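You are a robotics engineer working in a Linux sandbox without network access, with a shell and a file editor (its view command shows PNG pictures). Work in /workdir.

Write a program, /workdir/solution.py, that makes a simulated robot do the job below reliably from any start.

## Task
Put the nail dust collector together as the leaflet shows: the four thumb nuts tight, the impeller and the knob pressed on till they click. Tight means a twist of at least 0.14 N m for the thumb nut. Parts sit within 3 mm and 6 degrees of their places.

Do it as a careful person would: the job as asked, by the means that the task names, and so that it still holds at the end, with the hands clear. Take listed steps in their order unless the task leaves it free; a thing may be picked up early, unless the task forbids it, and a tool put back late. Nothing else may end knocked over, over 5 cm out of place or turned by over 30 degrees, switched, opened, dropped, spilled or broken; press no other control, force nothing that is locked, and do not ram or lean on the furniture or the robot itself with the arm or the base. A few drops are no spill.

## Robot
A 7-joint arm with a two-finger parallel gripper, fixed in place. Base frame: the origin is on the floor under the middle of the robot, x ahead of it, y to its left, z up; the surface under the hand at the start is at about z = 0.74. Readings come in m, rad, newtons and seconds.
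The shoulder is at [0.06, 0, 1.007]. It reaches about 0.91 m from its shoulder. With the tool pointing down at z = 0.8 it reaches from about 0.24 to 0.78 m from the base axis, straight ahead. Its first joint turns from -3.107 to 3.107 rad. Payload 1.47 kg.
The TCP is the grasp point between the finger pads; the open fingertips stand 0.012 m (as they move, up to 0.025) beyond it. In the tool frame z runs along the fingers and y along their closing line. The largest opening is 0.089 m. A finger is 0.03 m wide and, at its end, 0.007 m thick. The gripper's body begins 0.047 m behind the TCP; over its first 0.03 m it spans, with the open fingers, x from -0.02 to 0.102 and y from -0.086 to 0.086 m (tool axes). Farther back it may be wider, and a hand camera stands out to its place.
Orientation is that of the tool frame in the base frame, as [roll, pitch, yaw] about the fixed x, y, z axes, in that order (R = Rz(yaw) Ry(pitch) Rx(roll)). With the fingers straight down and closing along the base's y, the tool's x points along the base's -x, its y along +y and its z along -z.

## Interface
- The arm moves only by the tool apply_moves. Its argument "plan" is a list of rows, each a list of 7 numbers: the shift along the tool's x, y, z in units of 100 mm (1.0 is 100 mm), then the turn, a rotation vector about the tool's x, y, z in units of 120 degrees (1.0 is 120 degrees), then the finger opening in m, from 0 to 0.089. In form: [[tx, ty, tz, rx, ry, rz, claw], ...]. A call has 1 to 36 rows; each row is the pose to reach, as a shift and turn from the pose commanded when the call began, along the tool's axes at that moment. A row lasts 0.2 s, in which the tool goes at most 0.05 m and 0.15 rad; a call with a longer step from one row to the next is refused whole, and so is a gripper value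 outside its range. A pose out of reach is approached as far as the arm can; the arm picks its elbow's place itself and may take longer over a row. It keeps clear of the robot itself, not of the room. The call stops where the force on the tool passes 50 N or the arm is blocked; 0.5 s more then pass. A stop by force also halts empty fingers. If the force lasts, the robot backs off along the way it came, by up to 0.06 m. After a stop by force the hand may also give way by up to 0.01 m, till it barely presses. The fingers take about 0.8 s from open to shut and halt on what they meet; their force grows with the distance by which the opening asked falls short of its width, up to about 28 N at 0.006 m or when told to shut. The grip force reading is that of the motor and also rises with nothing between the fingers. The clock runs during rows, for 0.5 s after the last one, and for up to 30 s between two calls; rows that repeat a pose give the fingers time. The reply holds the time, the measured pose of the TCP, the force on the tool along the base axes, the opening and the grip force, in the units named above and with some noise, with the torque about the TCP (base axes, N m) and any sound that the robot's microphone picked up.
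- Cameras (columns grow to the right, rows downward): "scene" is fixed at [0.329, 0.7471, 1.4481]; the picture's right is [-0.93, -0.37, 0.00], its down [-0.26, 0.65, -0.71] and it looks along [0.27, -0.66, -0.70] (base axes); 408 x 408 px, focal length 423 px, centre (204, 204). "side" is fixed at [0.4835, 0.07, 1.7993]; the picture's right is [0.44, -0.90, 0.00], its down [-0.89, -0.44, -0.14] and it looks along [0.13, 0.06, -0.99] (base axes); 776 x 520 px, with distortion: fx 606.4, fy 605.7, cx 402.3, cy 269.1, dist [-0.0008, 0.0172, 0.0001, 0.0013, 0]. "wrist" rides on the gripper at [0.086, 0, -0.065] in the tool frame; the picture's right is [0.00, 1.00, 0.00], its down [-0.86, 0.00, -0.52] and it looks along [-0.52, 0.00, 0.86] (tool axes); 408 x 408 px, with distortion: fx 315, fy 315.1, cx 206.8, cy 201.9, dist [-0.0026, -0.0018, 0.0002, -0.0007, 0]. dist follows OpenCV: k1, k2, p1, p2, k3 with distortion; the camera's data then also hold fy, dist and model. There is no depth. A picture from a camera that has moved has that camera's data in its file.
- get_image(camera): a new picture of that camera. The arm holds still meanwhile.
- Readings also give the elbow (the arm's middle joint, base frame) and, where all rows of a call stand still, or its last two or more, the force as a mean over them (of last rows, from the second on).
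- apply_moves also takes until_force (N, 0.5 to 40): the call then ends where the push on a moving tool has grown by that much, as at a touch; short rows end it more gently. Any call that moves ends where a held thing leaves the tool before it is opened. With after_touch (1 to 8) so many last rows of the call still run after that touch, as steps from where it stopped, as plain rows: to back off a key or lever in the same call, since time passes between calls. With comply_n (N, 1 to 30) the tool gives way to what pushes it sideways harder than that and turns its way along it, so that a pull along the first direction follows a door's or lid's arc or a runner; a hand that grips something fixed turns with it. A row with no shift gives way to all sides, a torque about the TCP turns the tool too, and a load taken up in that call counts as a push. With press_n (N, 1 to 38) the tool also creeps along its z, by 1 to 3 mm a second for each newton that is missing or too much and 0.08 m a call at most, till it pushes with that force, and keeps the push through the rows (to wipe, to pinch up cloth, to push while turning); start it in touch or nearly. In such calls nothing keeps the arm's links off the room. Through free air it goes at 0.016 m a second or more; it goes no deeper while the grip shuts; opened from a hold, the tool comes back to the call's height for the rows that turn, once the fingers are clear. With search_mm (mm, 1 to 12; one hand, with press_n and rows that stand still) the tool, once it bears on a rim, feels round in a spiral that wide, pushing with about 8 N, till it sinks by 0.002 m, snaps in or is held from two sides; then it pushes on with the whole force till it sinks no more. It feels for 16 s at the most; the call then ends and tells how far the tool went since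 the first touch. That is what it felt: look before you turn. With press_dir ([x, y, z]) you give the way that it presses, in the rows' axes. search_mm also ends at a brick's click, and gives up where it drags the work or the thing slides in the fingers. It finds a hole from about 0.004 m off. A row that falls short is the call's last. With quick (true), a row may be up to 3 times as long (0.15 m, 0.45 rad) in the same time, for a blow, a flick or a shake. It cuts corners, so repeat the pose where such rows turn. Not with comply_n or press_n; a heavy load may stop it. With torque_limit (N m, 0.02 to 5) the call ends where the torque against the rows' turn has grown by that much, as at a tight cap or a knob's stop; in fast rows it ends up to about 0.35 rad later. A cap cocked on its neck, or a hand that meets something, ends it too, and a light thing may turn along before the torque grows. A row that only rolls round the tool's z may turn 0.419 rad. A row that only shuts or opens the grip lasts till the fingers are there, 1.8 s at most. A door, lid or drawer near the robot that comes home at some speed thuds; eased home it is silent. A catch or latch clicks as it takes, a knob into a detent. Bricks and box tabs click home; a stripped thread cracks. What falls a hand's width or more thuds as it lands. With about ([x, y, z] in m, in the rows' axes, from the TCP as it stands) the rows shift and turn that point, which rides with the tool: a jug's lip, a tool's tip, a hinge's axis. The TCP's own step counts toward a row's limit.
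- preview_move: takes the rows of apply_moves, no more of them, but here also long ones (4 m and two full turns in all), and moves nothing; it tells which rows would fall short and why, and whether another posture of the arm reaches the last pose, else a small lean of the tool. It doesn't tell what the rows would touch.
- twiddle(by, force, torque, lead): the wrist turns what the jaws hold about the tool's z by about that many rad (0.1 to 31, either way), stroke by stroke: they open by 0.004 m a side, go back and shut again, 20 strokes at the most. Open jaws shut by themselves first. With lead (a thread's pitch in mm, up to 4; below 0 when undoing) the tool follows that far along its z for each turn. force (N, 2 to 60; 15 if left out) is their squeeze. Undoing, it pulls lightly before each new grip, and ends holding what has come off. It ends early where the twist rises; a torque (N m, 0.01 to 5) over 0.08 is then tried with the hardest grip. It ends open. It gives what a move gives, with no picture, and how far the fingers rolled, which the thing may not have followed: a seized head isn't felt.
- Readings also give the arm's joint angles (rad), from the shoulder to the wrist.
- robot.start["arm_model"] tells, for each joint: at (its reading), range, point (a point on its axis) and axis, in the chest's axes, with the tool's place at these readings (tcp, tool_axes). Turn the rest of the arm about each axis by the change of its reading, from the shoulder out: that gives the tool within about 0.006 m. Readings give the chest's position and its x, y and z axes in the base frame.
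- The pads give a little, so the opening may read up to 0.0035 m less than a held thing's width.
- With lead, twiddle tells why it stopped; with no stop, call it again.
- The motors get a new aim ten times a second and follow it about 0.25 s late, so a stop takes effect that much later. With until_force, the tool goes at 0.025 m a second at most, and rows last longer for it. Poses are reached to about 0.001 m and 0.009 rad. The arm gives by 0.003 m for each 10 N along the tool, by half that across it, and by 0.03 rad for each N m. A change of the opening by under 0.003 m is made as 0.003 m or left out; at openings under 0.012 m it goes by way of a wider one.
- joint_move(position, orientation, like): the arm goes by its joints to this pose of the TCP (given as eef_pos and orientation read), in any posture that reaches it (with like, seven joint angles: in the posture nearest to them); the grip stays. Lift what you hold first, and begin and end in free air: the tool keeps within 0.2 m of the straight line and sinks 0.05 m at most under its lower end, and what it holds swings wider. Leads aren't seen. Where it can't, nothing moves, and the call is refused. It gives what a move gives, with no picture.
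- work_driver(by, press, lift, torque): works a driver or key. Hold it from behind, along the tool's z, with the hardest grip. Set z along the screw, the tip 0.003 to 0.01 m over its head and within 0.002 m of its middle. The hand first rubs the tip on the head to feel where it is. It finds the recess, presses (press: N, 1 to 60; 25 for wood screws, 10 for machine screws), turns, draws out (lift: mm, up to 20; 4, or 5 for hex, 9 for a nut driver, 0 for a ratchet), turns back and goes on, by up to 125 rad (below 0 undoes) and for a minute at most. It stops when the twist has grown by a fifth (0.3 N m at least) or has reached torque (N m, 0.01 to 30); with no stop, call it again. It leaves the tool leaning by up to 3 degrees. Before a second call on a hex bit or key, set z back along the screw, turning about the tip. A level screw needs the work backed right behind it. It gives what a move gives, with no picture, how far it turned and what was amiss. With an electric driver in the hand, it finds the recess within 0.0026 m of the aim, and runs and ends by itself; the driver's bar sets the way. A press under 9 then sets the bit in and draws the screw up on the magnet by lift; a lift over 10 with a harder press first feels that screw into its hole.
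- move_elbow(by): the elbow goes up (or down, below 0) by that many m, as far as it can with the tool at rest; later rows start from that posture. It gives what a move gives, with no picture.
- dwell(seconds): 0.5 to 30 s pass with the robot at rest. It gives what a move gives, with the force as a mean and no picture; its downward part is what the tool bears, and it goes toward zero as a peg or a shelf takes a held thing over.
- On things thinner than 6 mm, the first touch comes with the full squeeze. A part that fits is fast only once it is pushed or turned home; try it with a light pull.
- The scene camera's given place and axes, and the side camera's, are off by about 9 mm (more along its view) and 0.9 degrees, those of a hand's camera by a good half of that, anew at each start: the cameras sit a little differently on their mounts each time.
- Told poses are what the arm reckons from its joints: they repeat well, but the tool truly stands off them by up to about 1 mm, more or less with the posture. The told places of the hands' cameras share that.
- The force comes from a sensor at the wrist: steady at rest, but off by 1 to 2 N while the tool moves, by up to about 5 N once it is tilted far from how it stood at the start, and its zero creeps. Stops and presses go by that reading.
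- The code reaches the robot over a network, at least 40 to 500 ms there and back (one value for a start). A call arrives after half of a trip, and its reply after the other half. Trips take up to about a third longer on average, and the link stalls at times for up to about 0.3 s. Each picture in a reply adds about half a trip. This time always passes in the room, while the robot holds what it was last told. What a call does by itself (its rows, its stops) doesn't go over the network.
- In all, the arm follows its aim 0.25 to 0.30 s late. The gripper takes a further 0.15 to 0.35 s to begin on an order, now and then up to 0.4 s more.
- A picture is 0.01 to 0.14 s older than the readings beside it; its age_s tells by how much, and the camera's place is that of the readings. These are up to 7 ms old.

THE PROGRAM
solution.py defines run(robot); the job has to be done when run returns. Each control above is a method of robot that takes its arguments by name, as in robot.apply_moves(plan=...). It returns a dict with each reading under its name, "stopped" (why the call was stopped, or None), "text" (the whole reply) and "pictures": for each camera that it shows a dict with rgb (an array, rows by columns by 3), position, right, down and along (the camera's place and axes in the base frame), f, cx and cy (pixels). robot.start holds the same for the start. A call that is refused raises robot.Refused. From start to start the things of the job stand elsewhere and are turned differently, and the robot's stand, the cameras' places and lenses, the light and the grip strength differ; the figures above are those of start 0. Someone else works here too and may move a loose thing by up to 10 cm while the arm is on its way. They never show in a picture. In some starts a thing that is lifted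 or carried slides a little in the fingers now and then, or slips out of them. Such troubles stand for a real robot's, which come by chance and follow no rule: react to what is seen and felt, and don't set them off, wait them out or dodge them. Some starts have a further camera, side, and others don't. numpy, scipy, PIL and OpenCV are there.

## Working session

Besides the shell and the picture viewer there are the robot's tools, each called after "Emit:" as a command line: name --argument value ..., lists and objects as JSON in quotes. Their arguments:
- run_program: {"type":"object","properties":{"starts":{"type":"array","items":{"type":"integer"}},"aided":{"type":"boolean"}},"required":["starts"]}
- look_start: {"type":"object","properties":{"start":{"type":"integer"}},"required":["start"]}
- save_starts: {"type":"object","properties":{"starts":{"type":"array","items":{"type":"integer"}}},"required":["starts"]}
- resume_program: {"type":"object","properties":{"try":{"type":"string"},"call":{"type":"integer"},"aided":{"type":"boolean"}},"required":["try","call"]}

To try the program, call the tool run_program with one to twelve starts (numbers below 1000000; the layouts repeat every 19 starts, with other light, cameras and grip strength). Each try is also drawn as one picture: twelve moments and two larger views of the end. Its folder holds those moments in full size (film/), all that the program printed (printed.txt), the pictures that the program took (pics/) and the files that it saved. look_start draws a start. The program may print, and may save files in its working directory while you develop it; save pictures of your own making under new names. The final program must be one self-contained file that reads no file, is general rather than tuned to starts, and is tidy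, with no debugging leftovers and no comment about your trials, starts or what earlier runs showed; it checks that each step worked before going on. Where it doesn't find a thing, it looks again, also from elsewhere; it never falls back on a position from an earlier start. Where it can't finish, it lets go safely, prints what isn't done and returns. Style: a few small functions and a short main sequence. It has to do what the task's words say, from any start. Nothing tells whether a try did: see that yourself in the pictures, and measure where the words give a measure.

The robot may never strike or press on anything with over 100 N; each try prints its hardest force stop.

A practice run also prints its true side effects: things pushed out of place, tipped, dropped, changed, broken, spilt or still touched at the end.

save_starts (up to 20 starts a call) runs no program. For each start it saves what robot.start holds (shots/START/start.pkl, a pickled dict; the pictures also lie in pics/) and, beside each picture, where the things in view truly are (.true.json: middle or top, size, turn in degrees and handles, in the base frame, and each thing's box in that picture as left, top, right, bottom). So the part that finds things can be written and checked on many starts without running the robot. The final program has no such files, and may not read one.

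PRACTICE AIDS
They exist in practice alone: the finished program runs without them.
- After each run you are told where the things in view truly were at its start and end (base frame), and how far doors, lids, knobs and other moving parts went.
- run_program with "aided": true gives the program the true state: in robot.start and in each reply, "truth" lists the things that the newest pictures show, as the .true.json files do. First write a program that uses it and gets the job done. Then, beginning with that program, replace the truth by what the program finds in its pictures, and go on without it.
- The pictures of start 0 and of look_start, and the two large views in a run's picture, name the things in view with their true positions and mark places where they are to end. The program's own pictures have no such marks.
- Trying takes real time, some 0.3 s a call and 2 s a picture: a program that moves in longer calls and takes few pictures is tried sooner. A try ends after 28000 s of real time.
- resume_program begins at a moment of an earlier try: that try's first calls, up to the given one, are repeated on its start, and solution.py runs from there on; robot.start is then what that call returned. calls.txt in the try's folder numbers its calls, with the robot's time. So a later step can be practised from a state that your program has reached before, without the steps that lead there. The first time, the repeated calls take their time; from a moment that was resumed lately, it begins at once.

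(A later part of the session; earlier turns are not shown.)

```bash
cd /workdir && cat src/a_geometry.py src/b_parts.py src/c_hand.py
```

```text
"""Assembles the nail dust collector: sleeves, fan frame, thumb nuts, impeller, cover, filter, grille, knob."""
from dataclasses import dataclass
from functools import lru_cache
from itertools import product

import cv2
import numpy as np
from scipy.optimize import least_squares
from scipy.spatial.transform import Rotation

MM = 0.001
DEG = np.pi / 180
UP = np.array([0.0, 0.0, 1.0])
FINGERS_DOWN = np.diag([1.0, -1.0, -1.0, 1.0])
inverse = np.linalg.inv
norm = np.linalg.norm


class Trouble(Exception):
    """A step did not go as planned."""


# ---------------------------------------------------------------- poses

def pose(xyz=(0, 0, 0), yaw=0.0, lean=0.0):
    """A 4 x 4 pose whose x axis has the given heading and is raised by lean."""
    result = np.eye(4)
    result[:3, :3] = Rotation.from_euler("ZY", [yaw, -lean]).as_matrix()
    result[:3, 3] = xyz
    return result


def nudge(step):
    """The pose of a shift and a rotation vector."""
    result = pose(step[:3])
    result[:3, :3] = Rotation.from_rotvec(step[3:]).as_matrix()
    return result


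def gap(start, end):
    """The shift and rotation vector from one pose to another, in the axes of the first."""
    between = inverse(start) @ end
    return np.r_[between[:3, 3], Rotation.from_matrix(between[:3, :3]).as_rotvec()]


def raised(where, height):
    return pose((0, 0, height)) @ where


def swung(where, axis, angle):
    """The pose turned about the upright through a point."""
    return pose(axis, angle) @ pose(-axis) @ where


def apply(where, points):
    return points @ where[:3, :3].T + where[:3, 3]


def heading(where):
    return np.arctan2(where[1, 0], where[0, 0])


def tilt(where):
    return np.arccos(min(1.0, abs(where[2, 2])))


def wrap(angle, period=2 * np.pi):
    return (angle + period / 2) % period - period / 2


def unit(vector):
    return vector / np.maximum(norm(vector, axis=-1, keepdims=True), 1e-9)



# ---------------------------------------------------------------- shapes

@dataclass
class Prism:
    """An upright cylinder (half is its radius) or box (half its two sides), in mm."""
    half: tuple
    low: float = -np.inf
    high: float = np.inf
    at: tuple = (0, 0)

    def distance(self, points):
        u, v, z = points[..., 0] - self.at[0], points[..., 1] - self.at[1], points[..., 2]
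        if len(self.half) == 1:
            side = np.hypot(u, v) - self.half[0]
        else:
            side = np.maximum(abs(u) - self.half[0], abs(v) - self.half[1])
        return np.maximum(side, np.maximum(self.low - z, z - self.high))

    def rims(self, face):
        """Points round both rims, and the way out at each; an open end has its rim at 0 or at face."""
        if len(self.half) == 1:
            angles = np.linspace(0, 2 * np.pi, int(14 + 1.4 * self.half[0]), endpoint=False)
            out = np.c_[np.cos(angles), np.sin(angles)]
            plan = out * self.half
        else:
            plan, out = [], []
            for axis, sign in product((0, 1), (-1, 1)):
                for along in np.linspace(-1, 1, int(self.half[1 - axis] / 3) + 2):
                    out.append(np.roll([sign, 0], axis))
                    plan.append(np.roll([sign, along], axis) * self.half)
        levels = np.nan_to_num([self.low, self.high], neginf=0, posinf=face)
        points = np.vstack([np.c_[np.add(plan, self.at), np.full(len(plan), z)] for z in levels])
        return points, np.tile(np.c_[out, np.zeros(len(out))], (2, 1))


class Hole(Prism):
    """A prism that is cut out of those before it."""


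class Bulk(Prism):
    """A prism that stands for something without plain edges."""


@dataclass
class Tint:
    """A colour and its spread: logarithms of red to green, of blue to green and of green, less the board's."""
    middle: tuple
    spread: tuple

    def likeness(self, tones):
        return np.exp(-0.5 * (((tones - np.float32(self.middle)) / np.float32(self.spread)) ** 2).sum(axis=-1))


class Shape:
    """A body of prisms, with points on its hull and on its sharp level edges."""

    def __init__(self, prisms):
        self.prisms, self.face = prisms, prisms[0].high * MM
        rims = [(type(prism), *prism.rims(prisms[0].high)) for prism in prisms]
        self.hull = np.vstack([points for sort, points, _ in rims if sort is not Hole]) * MM
        self.height, self.radius = self.hull[:, 2].max(), norm(self.hull[:, :2], axis=1).max()
        points, out = map(np.vstack, zip(*(rim for sort, *rim in rims if sort is not Bulk)))
        filled = sum(self.distance((points + 0.2 * (a * out + b * UP)) * MM) < 0 for a, b in product((-1, 1), (-1, 1)))
        self.edges, self.tangents = points[filled % 2 == 1] * MM, np.cross(UP, out[filled % 2 == 1])

    def distance(self, points):
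        """How far points lie outside the body."""
        points, result = points / MM, np.inf
        for prism in self.prisms:
            own = prism.distance(points)
            result = np.maximum(result, -own) if type(prism) is Hole else np.minimum(result, own)
        return result * MM


class Kind(Shape):
    """One kind of part, with its frame in its foot. It looks the same after a turn by period (0: any).

    It is lifted by its holds and may be dragged by its handles."""

    def __init__(self, name, count, tint, period, prisms, holds=(), handles=()):
        super().__init__(prisms)
        self.name, self.count, self.tint, self.period = name, count, tint, period
        self.holds, self.handles = holds, [*holds, *handles]


@dataclass
class Hold:
    """Where a part can be gripped: the fingers' lowest place (mm), their heading and the width between them."""
    place: tuple
    turn: float
    width: float
    cost: float = 0.0


@dataclass(eq=False)
class Part:
    kind: Shape
    pose: np.ndarray

    @property
    def middle(self):
        return apply(self.pose, UP * self.kind.height / 2)

    @property
    def hull(self):
        return apply(self.pose, self.kind.hull)

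    def distance(self, points):
        return self.kind.distance(apply(inverse(self.pose), points))

    def clearance(self, others):
        """The narrowest gap to any of the others."""
        own = self.hull
        low, high = own.min(axis=0) - 20 * MM, own.max(axis=0) + 20 * MM
        near = [other for other in others if all((other.hull.max(axis=0) > low) & (other.hull.min(axis=0) < high))]
        return min([20 * MM] + [min(self.distance(other.hull).min(), other.distance(own).min()) for other in near])


# ---------------------------------------------------------------- the parts (x to the right, y to the back)

CORNERS = [(u * 41.25, v * 41.25) for u, v in ((-1, 1), (1, -1), (1, 1), (-1, -1))]
FAN, SPINDLE = (-18, 0), (70, -30)
STUDS = [(FAN[0] + u, v) for u, v in CORNERS]
COPPER = Tint((0.42, 0.0, 0.1), (0.12, 0.08, 0.8))


def pin(low, high, at=(0, 0)):
    return [Bulk((2.7,), low, high - 1.5, at), Prism((1.8,), high - 3, high, at)]


BASE = Kind("base", 1, Tint((0.16, 0.14, 0.15), (0.06, 0.06, 0.35)), 2 * np.pi, [
    Prism((88.2, 73.2), 17, 20.2), Bulk((89.5, 74.5), 0, 18.5), Prism((91.2, 76.2), 12, 17.1),
    Prism((94.5, 79.5), 1.5, 11), Prism((15.7, 34.7), 21, 33.6, (66, 0)), *sum((pin(20, 68, at) for at in STUDS), [])])
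SLEEVE = Kind("sleeve", 4, Tint((-0.5, 0.6, -0.2), (0.25, 0.2, 0.8)), 0, [
    Prism((7.7,), 0, 12), Hole((3.3,))], [Hold((0, 0, 1.8), 0, 16)])
FRAME = Kind("fan frame", 1, Tint((0.15, 0.12, -1.1), (0.1, 0.1, 0.5)), np.pi / 2, [
    Prism((46,), 0, 25), *(Prism((7.2,), 0, 25, at) for at in CORNERS),
    *(Bulk((5,), 0, 25, (0.84 * u, 0.84 * v)) for u, v in CORNERS), Hole((42.8,)),
    *(Hole((3.3,), at=at) for at in CORNERS), Bulk((16,), 0, 4), Prism((15.3,), 0, 7.5), *pin(7.5, 19)],
    [Hold((0, 0, 9), turn * DEG, 5) for turn in range(0, 90, 15)],
    [Hold((43.2, 0, 7), side * np.pi / 2, 6) for side in (-1, 1)])
NUT = Kind("thumb nut", 4, Tint((0.4, -0.9, 0.0), (0.2, 0.45, 1.0)), 0, [
    Prism((11.1,), 0, 12), Hole((3.1,))], [Hold((0, 0, 2.2), 0, 23)])
IMPELLER = Kind("impeller", 1, Tint((0.82, -0.28, -0.1), (0.17, 0.15, 0.8)), 0, [
    Bulk((40,), 0, 14), Prism((15.9,), 0, 26.3)], [Hold((0, 0, 16.5), 0, 32)])
COVER = Kind("cover", 1, Tint((0.17, 0.08, 0.65), (0.06, 0.05, 0.3)), 2 * np.pi, [
    Prism((94.8, 79.8), 0, 91.6), Hole((61.8, 61.8), low=63, at=FAN),
    Hole((52.6, 52.6), high=63, at=FAN), Hole((92, 77), high=61), *pin(91, 102.5, SPINDLE)],
    [Hold((u, v, 68), turn + flip, width, cost) for flip in (0, np.pi) for u, v, turn, width, cost in (
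        (69.5, 0, np.pi / 2, 51, 0), (-87.5, 0, np.pi / 2, 15, 3), (0, 71, 0, 18, 1), (0, -71, 0, 18, 1))],
    [Hold((u, side * v, 76), turn + flip, width) for flip in (0, np.pi) for side in (-1, 1) for u, v, turn, width in (
        (69.5, 30, np.pi / 2, 51), (-87.5, 30, np.pi / 2, 15), (12, 71, 0, 18), (-48, 71, 0, 18))])
FILTER = Kind("filter", 1, Tint((-0.15, 0.3, -0.5), (0.15, 0.1, 0.6)), np.pi, [
    Prism((60.9, 60.9), 0.4, 19.7), *(Hole((27.1, 57.1), at=(u, 0)) for u in (-30.1, 30.1)), Bulk((58, 58), 0, 7)],
    [Hold((0, 0, 9), np.pi / 2, 6), *(Hold((30, 59, 9), flip, 4, 20) for flip in (0, np.pi))])
GRILLE = Kind("grille", 1, COPPER, np.pi, [
    Prism((60.7, 60.7), 3, 5.6), *(Hole((26.3, 55.3), at=(u, 0)) for u in (-29.1, 29.1)), Bulk((56, 56), 0, 5),
    *(Prism((56, 1.8), 4, 5.6, (0, v)) for v in (-24, 24)), Bulk((3, 16), 5, 20)], [Hold((0, 0, 7.6), np.pi / 2, 6)])
KNOB = Kind("knob", 1, COPPER, 0, [Prism((11.4,), 0, 16)], [Hold((0, 0, 3), 0, 24)])
KINDS = [BASE, COVER, FILTER, GRILLE, FRAME, IMPELLER, SLEEVE, NUT, KNOB]


# ---------------------------------------------------------------- the robot's build

SHOULDER = np.array([0.06, 0.0, 1.007])
UPPER_ARM, FOREARM = 0.2977, 0.3512
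WIDE_OPEN = 0.089
PAD = 15 * MM
LENS, SIGHT = np.array([0.086, 0.0, -0.065]), np.array([-0.517, 0.0, 0.856])

# Points on the outline of an open fingertip as the hand camera sees it, and the way out at each (tool frame, mm).
OUTLINE = np.array([*((x, 44.5, 10.9, 0, -1, 0) for x in range(-10, 11, 4)),
                    *((16.2, y, 9.8, 1, 0, 1) for y in (48.0, 48.7, 49.4, 50.1)),
                    *((16.2, 51.4, z, 0, 1, 0) for z in (1, 3, 5, 7))])


def fingertip(opening):
    """How far the fingertips stand beyond the TCP."""
    return np.interp(opening, [0, 0.016, 0.03, 0.05, 0.07, 0.089], [24.2, 25.1, 24.9, 22.7, 18.8, 12.3]) * MM


def fingers(opening):
    """Boxes round both fingers and their knuckles, in the tool's frame."""
    tip = fingertip(opening) / MM
    return [Prism((wide, thick / 2), tip - back, tip - front, (0, side * (opening / MM + thick) / 2))
            for side in (-1, 1) for wide, thick, front, back in ((15, 7, 0, 14), (15, 14, 14, 42), (18, 41, 42, 95))]


@lru_cache
def hand(opening):
    return Shape(fingers(opening) + [Prism((22, 55), -77, -47), Prism((37, 55), -150, -77),
                                     Prism((9, 20), -150, -95, (-46, 0)), Prism((28, 20), -105, -47, (88, 0))])


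def grip_pose(hold, lean):
    """The tool in the part's frame; a leaning tool grips with the low corners of its fingertips."""
    inward = min(PAD, 1.7 * MM / max(np.sin(lean), 1e-6))
    place = np.multiply(hold.place, MM) + UP * inward * np.sin(lean)
    return pose(place, hold.turn, lean) @ FINGERS_DOWN @ pose((PAD - inward, 0, -fingertip(hold.width * MM)))


def azimuth(point):
    return np.arctan2(point[1] - SHOULDER[1], point[0] - SHOULDER[0])


def posture(tool):
    """Joint angles for a tool pose with the elbow up, and the reach that is left over."""
    along = tool[:3, 2]
    flange = tool[:3, 3] - 0.247 * along - SHOULDER
    forearm = unit(flange)
    for _ in range(8):
        outward = unit(forearm - (forearm @ along) * along)
        wrist = flange - 0.076 * outward
        swing = np.arctan2(wrist[1], wrist[0])
        bend = np.arccos(np.clip((wrist @ wrist - UPPER_ARM ** 2 - FOREARM ** 2) / (2 * UPPER_ARM * FOREARM), -1, 1))
        lift = np.arctan2(norm(wrist[:2]), wrist[2]) - 0.1773
        lift -= np.arctan2(FOREARM * np.sin(bend), UPPER_ARM + FOREARM * np.cos(bend))
        forearm = pose(yaw=swing, lean=np.pi / 2 - lift - bend - 0.4)[:3, 0]
    across, hinge = pose(yaw=swing)[:3, 1], np.cross(forearm, along)
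    joints = [swing, lift, 0.0, bend + 0.4,
              np.arctan2(np.cross(across, hinge) @ forearm, across @ hinge),
              np.arccos(np.clip(forearm @ along, -1, 1)),
              np.arctan2(np.cross(outward, tool[:3, 0]) @ along, outward @ tool[:3, 0])]
    return np.array(joints), UPPER_ARM + FOREARM - norm(wrist)


def reachable(tool, spare=8 * MM):
    """Whether the arm gets there well clear of its limits and of a stretched wrist."""
    joints, left = posture(tool)
    return left > spare and joints[3] < 2.9 and abs(joints[4]) < 1.9 and joints[5] > 0.3 and abs(joints[6]) < 2.7
```

```bash
cd /workdir && cat src/d_vision.py src/e_arm.py
```

```text
# ---------------------------------------------------------------- seeing

class View:
    """A picture with its camera; mount corrects the camera's given place."""

    def __init__(self, picture, mount=np.eye(4), tool=None, opening=0.0):
        self.told = pose(picture["position"])
        self.told[:3, :3] = Rotation.from_matrix(np.c_[picture["right"], picture["down"], picture["along"]]).as_matrix()
        self.camera, self.tool = self.told @ mount, tool
        self.focus = np.array([picture["f"], picture.get("fy", picture["f"])])
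        self.centre = np.array([picture["cx"], picture["cy"]])
        self.dist = picture.get("dist", np.zeros(5))
        rgb = cv2.GaussianBlur(picture["rgb"].astype(np.float32), (0, 0), 0.6)
        red, green, blue = np.log(rgb + 4).transpose(2, 0, 1)
        self.tones = np.dstack([red - green, blue - green, green])
        self.slopes = [cv2.Scharr(rgb, -1, *way) / 32 for way in ((1, 0), (0, 1))]
        self.clear = np.ones(rgb.shape[:2], np.float32)
        for box in fingers(opening) if tool is not None else ():
            corners = self.project(apply(tool, box.rims(0)[0] * MM))
            cv2.fillConvexPoly(self.clear, cv2.convexHull(corners.round().astype(np.int32)), 0)
        self.clear = cv2.erode(self.clear, np.ones((7, 7)), borderValue=0)

    def project(self, points):
        local = apply(inverse(self.camera), points)
        flat = np.clip(local[..., :2] / np.maximum(local[..., 2:], 0.01), -1.5, 1.5)
        k1, k2, p1, p2 = self.dist[:4]
        square = (flat ** 2).sum(axis=-1, keepdims=True)
        scale = 1 + k1 * square + k2 * square ** 2 + 2 * (flat @ [[p2], [p1]])
        return (flat * scale + square * [p2, p1]) * self.focus + self.centre

    def sees(self, points, parts):
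        """Which points lie in the picture with no finger and no part before them."""
        seen = sample(self.clear, self.project(points)[None])[0] > 0.9
        steps = np.r_[0.8, 1.6, np.arange(3, 30, 2), np.arange(30, 140, 4)] * MM
        rays = points[:, None] + unit(self.camera[:3, 3] - points)[:, None] * steps[:, None]
        for part in parts:
            near = (norm(rays - part.middle, axis=-1) < part.kind.radius + part.kind.height / 2) & seen[:, None]
            inside = np.zeros_like(near)
            inside[near] = part.distance(rays[near]) < -0.1 * MM
            seen &= ~inside.any(axis=1)
        return seen


def sample(image, pixels):
    return cv2.remap(image, pixels.astype(np.float32), None, cv2.INTER_LINEAR)


def edge_strips(part, view, others, motions, reach):
    """Across each visible edge point: how edge-like the picture is, and how far each motion shifts the point."""
    points, tangents = apply(part.pose, part.kind.edges), part.kind.tangents @ part.pose[:3, :3].T
    seen = view.sees(points, [part] + others)
    points, tangents = points[seen], tangents[seen]
    if not len(points):
        return np.zeros((0, len(reach))), np.zeros((0, len(motions)))
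    pixels = view.project(points)
    along = unit(view.project(points + tangents * MM) - pixels)
    across = along[:, ::-1] * (1, -1)
    shifts = [((view.project(apply(motion, points)) - pixels) * across).sum(axis=1) for motion in motions]
    strips = pixels[:, None] + across[:, None] * reach[:, None]
    slopes = np.stack([sum(sample(slope, strips + along[:, None] * k) for k in (-1.5, 0, 1.5)) / 3
                       for slope in view.slopes], axis=-1)
    strength = norm(np.einsum("nsck,nk->nsc", slopes, across), axis=2)
    strength -= norm(np.einsum("nsck,nk->nsc", slopes, along), axis=2)
    return np.maximum(strength, 0) * sample(view.clear, strips), np.transpose(shifts)


def edge_peaks(strength, reach):
    """Where in the strips the edges lie, to a fraction of a pixel, and how much each counts."""
    before, after = np.roll(strength, 1, axis=1), np.roll(strength, -1, axis=1)
    peak = (strength > before) & (strength >= after) & (strength > 1.2)
    places = reach + 0.25 * (after - before) / np.maximum(2 * strength - before - after, 1e-9)
    return places, peak * strength / (strength + 3)


def fit(part, views, others, spread, axes=np.eye(4)):
    """Lays the part's edges on those in the views and tells which share of them was met.

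    spread is how far the part may be off along and about the given axes, in mm and degrees."""
    frame = pose(part.middle) @ pose(-axes[:3, 3]) @ axes
    spread = np.multiply(spread, [MM] * 3 + [DEG] * 3)
    start, state, reach = part.pose, np.zeros(6), np.arange(-30, 30.1, 0.5)
    draws = np.random.default_rng(0).normal(size=(1500, 6))

    def motion(amounts):
        return frame @ nudge(amounts * spread) @ inverse(frame)

    for scale in (1.0, 0.3, 0.0):
        small = [motion(state + 0.01 * step) @ inverse(motion(state)) for step in np.eye(6)]
        strength, shifts = map(np.vstack, zip(*(edge_strips(part, view, others, small, reach) for view in views)))
        if len(shifts) < 12:
            part.pose = start
            return 0.0
        shifts, rows = shifts * 100, np.arange(len(shifts))
        places, weights = edge_peaks(strength, reach)
        if scale:
            blur = max(0.8, 0.25 * scale * np.median(norm(shifts, axis=1)))
            near = np.max([np.roll(weights, k, axis=1) * np.exp(-k * k / (8 * blur ** 2)) for k in range(-16, 17)], axis=0)
            trials = draws * scale
            columns = np.clip((trials @ shifts.T - reach[0]) * 2 + 0.5, 0, len(reach) - 1).astype(int)
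            step = trials[np.argmax(near[rows, columns].mean(axis=1) - 0.004 * ((state + trials) ** 2).sum(axis=1))]
        else:
            step = np.zeros(6)
            for blur in (1.5, 1.5, 1.0, 1.0, 0.7, 0.7, 0.7):
                near = weights * np.exp(-0.5 * ((places - (shifts @ step)[:, None]) / blur) ** 2)
                pull = shifts.T * near.max(axis=1)
                step = np.linalg.solve(pull @ shifts + np.eye(6), pull @ places[rows, near.argmax(axis=1)] - state)
        state = state + step
        part.pose = motion(state) @ start
    return np.mean(near.max(axis=1) > 0.15)


def table_map(centre, half, cell):
    """A grid of points at the centre's height."""
    x, y = np.meshgrid(*(np.arange(-size, size + cell / 2, cell) for size in half), indexing="ij")
    return np.dstack([x, y, 0 * x]) + centre


def find_board(views, centre, half):
    """Two opposite corners of the green board, and its tones."""
    grid, cells, tones = table_map(centre, half, 5 * MM), [], []
    for view in views:
        pixels = view.project(grid)
        tone, seen = sample(view.tones, pixels), sample(view.clear, pixels) > 0.9
        green = cv2.medianBlur(-tone[..., :2].mean(axis=2), 5)
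        mask = seen & (green > 0.075) & (green < 0.25) & (abs(tone[..., 0] - tone[..., 1]) < 0.25)
        mask = cv2.morphologyEx(mask.astype(np.uint8), cv2.MORPH_OPEN, np.ones((5, 5))) > 0
        cells.append(grid[mask])
        tones.append(tone[mask])
    if sum(map(len, cells)) < 500:
        raise Trouble("the work board is not in sight")
    return np.percentile(np.vstack(cells), [0.3, 99.7], axis=0), np.median(np.vstack(tones), axis=0)


def likely_poses(kind, views, board_tones, centre, half, count):
    """The poses on the board at which the kind's colour fills its upper face and ends there, with their scores."""
    cell = 2 * MM
    grid = table_map(centre, half, cell)
    likeness, seen = 0, 0
    for view in views:
        pixels = view.project(grid + UP * kind.face)
        clear = sample(view.clear, pixels)
        likeness, seen = likeness + clear * kind.tint.likeness(sample(view.tones, pixels) - board_tones), seen + clear
    likeness = (likeness / (seen + 0.01)).astype(np.float32)
    patch = table_map(UP * kind.face, [np.ceil(kind.radius / cell + 5) * cell] * 2, cell)
    found = []
    for yaw in np.arange(0, kind.period or 0.01, 5 * DEG):
        turned = apply(pose(yaw=-yaw), patch)
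        face = (kind.distance(turned - UP * MM) < 0) & (kind.distance(turned + UP * MM) > 0)
        border = (cv2.dilate(face.astype(np.uint8), np.ones((9, 9))) > 0) & ~face
        score = cv2.filter2D(likeness, -1, face / face.sum() - 0.6 * border / border.sum(), borderType=0)
        peaks = np.argwhere((score == cv2.dilate(score, np.ones((9, 9)))) & (score > 0.08))
        found += [(score[i, j], pose(grid[i, j], yaw)) for i, j in peaks]
    kept = []
    for score, where in sorted(found, key=lambda entry: -entry[0]):
        if len(kept) < count and not any(norm(step[:3]) < 15 * MM and abs(wrap(step[5], kind.period or 1)) < 20 * DEG
                                         for step in (gap(other, where) for _, other in kept)):
            kept.append((score, where))
    return kept


def recognise(kind, views, others, board_tones, centre, half):
    """The parts of a kind that lie about the centre, the surest first."""
    found, loose = [], 1 if kind.period else 0
    for colour, where in likely_poses(kind, views, board_tones, centre, half, kind.count + 3):
        part = Part(kind, where)
        if all(other.distance(where[:3, 3] + 3 * MM * UP) > 0 for other in others):
            found.append((fit(part, views, others, (3, 3, 0.7, 1.5 * loose, 1.5 * loose, 3 * loose)) + colour / 2, part))
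    sure = []
    for score, part in sorted(found, key=lambda entry: -entry[0]):
        if score > 0.8 and all(norm(part.middle - other.middle) > 1.5 * kind.radius for other in sure):
            sure.append(part)
    return sure


def sight_marks(views, board_tones, centre, half):
    """The tops of the sleeves and nuts: their rough places, and each one's pixel in each view."""
    marks, sightings = [], []
    for view, kind in product(views, (SLEEVE, NUT)):
        for part in recognise(kind, [view], [], board_tones, centre, half):
            top = apply(part.pose, UP * kind.face)
            if all(norm(mark - top[:2]) > 15 * MM for mark in marks):
                marks.append(top[:2])
            sightings.append((view, np.argmin(norm(marks - top[:2], axis=1)), kind.face, view.project(top)))
    return marks, sightings


def sight_fingertips(views):
    """The middle of each open fingertip's dark outline, as a point and as the pixel where it is seen."""
    view, sightings = views[0], []
    slopes = np.mean([np.dstack(np.gradient(view.tones[..., 2])[::-1]) for view in views], axis=0)
    for side in (-1, 1):
        points, out = (apply(view.tool, rows * (1, side, 1) * MM) for rows in (OUTLINE[:, :3], OUTLINE[:, 3:]))
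        pixels = view.project(points)
        across = unit(view.project(points + out - view.tool[:3, 3]) - pixels)
        for reach in (30, 1.5):
            shifts = np.array(list(product(np.linspace(-reach, reach, 61), repeat=2)))
            pixels = pixels + shifts[np.argmax((sample(slopes, pixels + shifts[:, None]) * across).sum(axis=(1, 2)))]
        sightings.append((points.mean(axis=0), view.project(points.mean(axis=0)) + (pixels - view.project(points))[0]))
    return sightings


def calibrate(views, marks, sightings, height):
    """The camera's mount, the fingers' offset from the told TCP and the board's height on which all sightings agree."""
    def errors(state, tips, scale):
        places, offset = state[9:].reshape(-1, 2), views[0].tool[:3, :2] @ state[6:8]
        for view in views:
            view.camera = view.told @ nudge(state[:6])
        misses = [view.project(np.r_[places[mark], state[8] + face]) - pixel for view, mark, face, pixel in sightings]
        return np.r_[np.arcsinh(np.ravel(misses) / scale), state[3:6] * 20, state[6:8] / MM, (state[8] - height) * 50,
                     np.ravel([views[0].project(point + offset) - pixel for point, pixel in tips]) * 10]

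    state = np.r_[np.zeros(8), height, np.ravel(marks)]
    for scale in (3.0, 0.5, 0.5):
        result = least_squares(errors, state, x_scale=MM, args=(sight_fingertips(views), scale))
        state = result.x
    if len(sightings) < len(marks) + 10 or np.median(abs(result.fun)) > 1.5:
        raise Trouble("the hand camera's place could not be measured")
    return nudge(state[:6]), pose((*state[6:8], 0)), state[8]


# ---------------------------------------------------------------- moving

def line(start, end, stride, turn=0.09):
    """Evenly spaced poses on the straight way."""
    step = gap(start, end)
    count = int(max(norm(step[:3]) / stride, norm(step[3:]) / turn)) + 1
    return [start @ nudge(step * share) for share in np.arange(1, count + 1) / count]


def route(start, *legs):
    """Poses along straight legs, each given by its end and its stride."""
    poses = [start]
    for end, stride in legs:
        poses += line(poses[-1], end, stride)
    return poses[1:]


def arc(start, end):
    """Poses on a way round the shoulder that starts and ends gently and keeps the camera off the robot's side."""
    def polar(tool):
        swing = azimuth(tool[:3, 3])
        return np.array([swing, norm((tool[:3, 3] - SHOULDER)[:2]), tool[2, 3], wrap(heading(tool) - swing)])

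    first, change = polar(start), polar(end) - polar(start)
    leans = [pose(yaw=-heading(tool)) @ pose(-tool[:3, 3]) @ tool for tool in (start, end)]
    turn = gap(*leans)
    count = int(max(norm(change[:3]) / 0.028, (abs(change[0] + change[3]) + norm(turn)) / 0.09)) + 2
    poses = []
    for share in (1 - np.cos(np.linspace(0, np.pi, count + 1)[1:])) / 2:
        swing, radius, height, yaw = first + share * change
        place = [SHOULDER[0] + radius * np.cos(swing), SHOULDER[1] + radius * np.sin(swing), height]
        poses.append(pose(place, swing + yaw) @ leans[0] @ nudge(turn * share))
    return poses


class Arm:
    """The robot's controls in terms of tool poses, and its latest readings."""

    def __init__(self, robot):
        self.robot, self.opening, self.sounds = robot, WIDE_OPEN, ""
        self.mount, self.offset = np.eye(4), np.eye(4)
        self.note(robot.start)

    def note(self, reply):
        told = nudge(np.r_[reply["eef_pos"], Rotation.from_euler("xyz", reply["orientation"]).as_rotvec()])
        self.tool = self.aim = told @ self.offset
        self.force, self.width, self.stopped = np.array(reply["wrist_force"]), reply["gripper_width"], reply["stopped"]
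        self.sounds += str(reply.get("heard") or "")

    def follow(self, poses, **options):
        """Runs through the poses; False if that was stopped on the way.

        Rows count from the pose last commanded, which is reckoned along and drawn towards the measured one."""
        back = inverse(self.offset)
        while poses:
            turns = np.cumsum([norm(gap(*pair)[3:]) for pair in zip([self.aim] + poses, poses[:36])])
            start, batch, poses = self.aim, poses[:sum(turns < 3.1)], poses[sum(turns < 3.1):]
            steps = [gap(start @ back, goal @ back) / np.repeat([0.1, 120 * DEG], 3) for goal in batch]
            self.note(self.robot.apply_moves(plan=[[*map(float, step), self.opening] for step in steps], **options))
            if self.stopped:
                return False
            left = gap(batch[-1], self.tool)
            if norm(left[:3]) < 5 * MM and "press_n" not in options:
                trust = min(0.3 + norm(gap(start, batch[-1])[:3]) / 0.15, 1.0)
                self.aim = batch[-1] @ nudge(left * np.repeat([trust, 0.3], 3))
        return True

    def glide(self, poses):
        """Runs through poses in free air."""
        if not self.follow(poses):
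            raise Trouble(f"the arm was stopped: {self.stopped}")
        if norm(gap(self.tool, poses[-1])[:3]) > 6 * MM:
            raise Trouble("a place was out of reach")

    def move(self, goal, stride=15 * MM):
        self.glide(line(self.aim, goal, stride))

    def feel(self, force, *legs):
        """Moves along straight legs and tells whether something was touched."""
        return not self.follow(route(self.aim, *legs), until_force=force)

    def grip(self, opening):
        self.opening = float(np.clip(opening, 0, WIDE_OPEN))
        self.follow([self.aim])

    def bear_down(self, force, rows=10):
        """Pushes straight down and gives way sideways."""
        self.follow([self.aim] * rows, press_n=force, press_dir=(-UP @ self.aim[:3, :3]).tolist(), comply_n=2)

    def unfold(self, goal):
        """Goes by the joints to the posture with the elbow up and the camera away from the robot."""
        angles = Rotation.from_matrix(goal[:3, :3]).as_euler("xyz")
        self.note(self.robot.joint_move(position=goal[:3, 3].tolist(), orientation=angles.tolist(),
                                        like=posture(goal)[0].tolist()))

    def look(self):
        return View(self.robot.get_image(camera="wrist")["pictures"]["wrist"], self.mount, self.tool, self.width)
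```

```bash
cd /workdir && cat src/f_plan.py src/g_job.py
```

```text
# ---------------------------------------------------------------- planning

LEANS = np.array([0, 10, 18, 25, 32, 39, 46, 53]) * DEG
FINGER_ROOM = 9 * MM


def alike(kind, where):
    """All poses in which a part stands just as it does in the given one."""
    return [where @ pose(yaw=yaw) for yaw in np.arange(0, 2 * np.pi - 0.01, kind.period or 15 * DEG)]


def overhead(tool, ceiling, below=0.0):
    """The tool raised so far that the fingers, and what hangs below the TCP, pass over the ceiling."""
    return raised(tool, max(0.0, ceiling + max(below, 0.03) - tool[2, 3]))


def rate(tool, opening, others, ceiling, below=0.0):
    """How good a tool pose is for gripping or letting go; -inf if it is out of reach or too tight."""
    if not (reachable(tool) and reachable(overhead(tool, ceiling, below), 4 * MM)):
        return -np.inf
    room = [Part(hand(opening), raised(tool, height * MM)).clearance(others) for height in (0, 5, 25)]
    if min(room) < 1.0 * MM:
        return -np.inf
    joints, left = posture(tool)
    return min(*room[1:], 6 * MM) / MM + min(left, 30 * MM) / (8 * MM) + 3 * min(joints[5], 0.7) - 0.4 * abs(joints[6])


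def plan_grip(part, seats, others, ceiling, cost=lambda where: 0.0):
    """The best way to take a part and to put it on one of the seats: (grip, hold, its pose now, its pose then).

    With no seats it is only to be dragged."""
    best, best_score = None, -np.inf
    for lean, hold in product(LEANS, part.kind.holds if seats else part.kind.handles):
        bonus = -hold.cost - lean / (5 * DEG)
        if bonus + 24 < best_score:
            continue
        grip, opening = grip_pose(hold, lean), hold.width * MM + FINGER_ROOM

        def merit(where):
            return rate(where @ grip, opening, others, ceiling, grip[2, 3] if seats else 0.0)

        now = max(alike(part.kind, part.pose), key=merit)
        if merit(now) > -np.inf:
            then = max([where for seat in seats for where in alike(part.kind, seat)] or [now],
                       key=lambda where: merit(where) - cost(where))
            if (score := merit(now) + merit(then) - cost(then) + bonus) > best_score:
                best, best_score = (grip, hold, now, then), score
    return best


def plan_strokes(seat, others):
    """A grip on a nut and the longest falling row of headings through which the hand can turn it."""
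    hold, plans = NUT.holds[0], []
    yaws = azimuth(seat[:3, 3]) + np.arange(150, -151, -5) * DEG
    for lean in LEANS:
        grip, run = grip_pose(hold, lean), []
        for yaw in yaws:
            tool = pose(seat[:3, 3], yaw) @ grip
            free = reachable(tool) and Part(hand(hold.width * MM + FINGER_ROOM), tool).clearance(others) > MM
            run = (run + [yaw])[-31:] if free else []
            plans.append((len(run) - lean / (4 * DEG) - 0.1 * abs(yaw - yaws[45]), grip, run))
    _, grip, run = max(plans, key=lambda plan: plan[0] if len(plan[2]) > 6 else -np.inf)
    if len(run) <= 6:
        raise Trouble("there is no room to turn the thumb nut")
    return grip, run[0], run[-1]


def free_spots(kind, board, others, count):
    """Poses on the board with room round them, near the robot and facing it as well as can be."""
    low, high = board
    spots = [pose(place, yaw) for place in table_map((low + high) / 2, (high - low)[:2] / 2, 25 * MM).reshape(-1, 3)
             for yaw in np.arange(0, kind.period or 0.01, 30 * DEG) - np.pi / 2]
    spots.sort(key=lambda spot: abs(norm((spot[:3, 3] - SHOULDER)[:2]) - 0.55))
    found = []
    for spot in spots:
        part = Part(kind, spot)
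        inside = all(part.hull.min(axis=0)[:2] > low[:2]) and all(part.hull.max(axis=0)[:2] < high[:2])
        if inside and sum(abs(wrap(heading(other) - heading(spot))) < 0.01 for other in found) < count:
            if part.clearance(others) > 18 * MM:
                found.append(spot)
    return found


def viewpoints(target, distance, ceiling, yaws=(0, 30, -30, 60, -60), leans=(25, 12, 0, 35, 45, 55)):
    """Tool poses from which the hand camera looks at the target."""
    for lean, yaw in product(leans, yaws):
        tool = pose(target, azimuth(target) + yaw * DEG, lean * DEG) @ FINGERS_DOWN @ pose(-LENS - SIGHT * distance)
        tool = overhead(tool, ceiling)
        if reachable(tool):
            yield tool


# ---------------------------------------------------------------- the workplace

TABLE, TABLE_HALF = np.array([0.65, 0.15, 0.745]), (0.45, 0.75)
BOARD_HALF = (0.28, 0.5)


class Bench:
    """The arm, and what is known of the board and the parts on it."""

    def __init__(self, robot):
        self.arm = Arm(robot)
        self.loose, self.built = [], []
        self.held = self.grip = self.board = self.tones = None

    @property
    def centre(self):
        return self.board.mean(axis=0)

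    def others(self, part=None):
        return [other for other in self.built + self.loose if other is not part and other is not self.held]

    def ceiling(self):
        """The height above which the way is free."""
        tops = [other.hull[:, 2].max() for other in self.others()]
        if self.missing(COVER):
            tops.append(self.centre[2] + COVER.height + 10 * MM)
        return max(tops) + 12 * MM

    def member(self, kind):
        return next((part for part in self.built if part.kind is kind), None)

    def missing(self, kind):
        return kind.count - sum(part.kind is kind for part in self.built + self.loose)

    def above(self, tool):
        return overhead(tool, self.ceiling(), self.grip[2, 3] if self.held else 0.0)

    def travel(self, goal):
        """Goes up, over everything and down to the goal."""
        start, end = self.above(self.arm.aim), self.above(goal)
        self.arm.glide(line(self.arm.aim, start, 15 * MM) + arc(start, end) + line(end, goal, 15 * MM))

    def view_of(self, target, distance, **choices):
        """A picture of the target, as a list that is empty where the arm can't look at it."""
        for tool in viewpoints(target, distance, self.ceiling(), **choices):
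            self.arm.opening = WIDE_OPEN
            self.travel(tool)
            return [self.arm.look()]
        return []

    def overview(self, yaws=(0, 30, -30), shift=0.0):
        return [view for side in (-0.26, 0.0, 0.28)
                for view in self.view_of(self.centre + (shift, side, 0), 0.44, yaws=yaws)]


def get_ready(bench):
    """Finds the board, measures how the hand camera sits and finds the parts."""
    arm = bench.arm
    bench.board, _ = find_board([View(picture) for name, picture in arm.robot.start["pictures"].items()
                                 if name != "wrist"], TABLE, TABLE_HALF)
    arm.unfold(pose((0.45, 0.15, max(1.0, arm.tool[2, 3])), azimuth((0.45, 0.15))) @ FINGERS_DOWN)
    views = bench.overview()
    bench.board, bench.tones = find_board(views, bench.centre, BOARD_HALF)
    middle = np.r_[np.median(sight_marks(views, bench.tones, bench.centre, BOARD_HALF)[0], axis=0), bench.centre[2]]
    for yaw in (130, 60, -60, -130):
        views += bench.view_of(middle, 0.29, yaws=[yaw, 0.8 * yaw], leans=(10, 0, 20, 30))
    marks, sightings = sight_marks(views, bench.tones, bench.centre, BOARD_HALF)
    arm.mount, arm.offset, bench.board[:, 2] = calibrate(views, marks, sightings, bench.centre[2])
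    arm.tool = arm.aim = arm.tool @ arm.offset
    take_stock(bench, views)


def take_stock(bench, views=()):
    """Finds the assembly and all loose parts anew, looking from more sides while something is missing."""
    views, known = list(views), bench.loose
    for yaws, shift in (((0, 30, -30), 0.0), ((50, 30, 0), -0.07), ((-50, -30, 0), 0.05)):
        if shift or not views:
            views += bench.overview(yaws, shift)
        bench.loose = []
        based = find_assembly(bench, views)
        bench.loose = [part for part in known if fit(part, views, bench.built, (1, 1, 0.5, 0.5, 0.5, 0.5)) > 0.7]
        for kind in KINDS[1:]:
            if wanted := bench.missing(kind):
                bench.loose += recognise(kind, views, bench.others(), bench.tones, bench.centre, BOARD_HALF)[:wanted]
        if based and not any(map(bench.missing, KINDS)):
            return
    if not based:
        raise Trouble("the base was not found")


def find_assembly(bench, views):
    """Finds the base, or the cover once that is on it."""
    anchor = bench.member(COVER) or bench.member(BASE)
    if anchor and track(bench, anchor, views, 3) > 0.55:
        return True
    kind, level = (anchor.kind, anchor.pose[2, 3]) if anchor else (BASE, bench.centre[2])
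    for part in recognise(kind, views, [], bench.tones, np.r_[bench.centre[:2], level], BOARD_HALF)[:1]:
        if anchor:
            shift_assembly(bench, part.pose @ inverse(anchor.pose))
        else:
            bench.built = [Part(BASE, pose(np.r_[part.pose[:2, 3], level], heading(part.pose)))]
        return True
    return False


def shift_assembly(bench, motion):
    for part in bench.built:
        part.pose = motion @ part.pose


def track(bench, member, views, doubt=1.0):
    """Measures a part of the assembly and moves the rest along with it; tells how well it was seen."""
    seen = Part(member.kind, member.pose)
    hiding = bench.others(member) + ([bench.held] if bench.held else [])
    share = fit(seen, views, hiding, np.multiply((1, 1, 0.3, 0, 0, 0.4), doubt))
    if share > 0.4:
        shift_assembly(bench, seen.pose @ inverse(member.pose))
    return share
```

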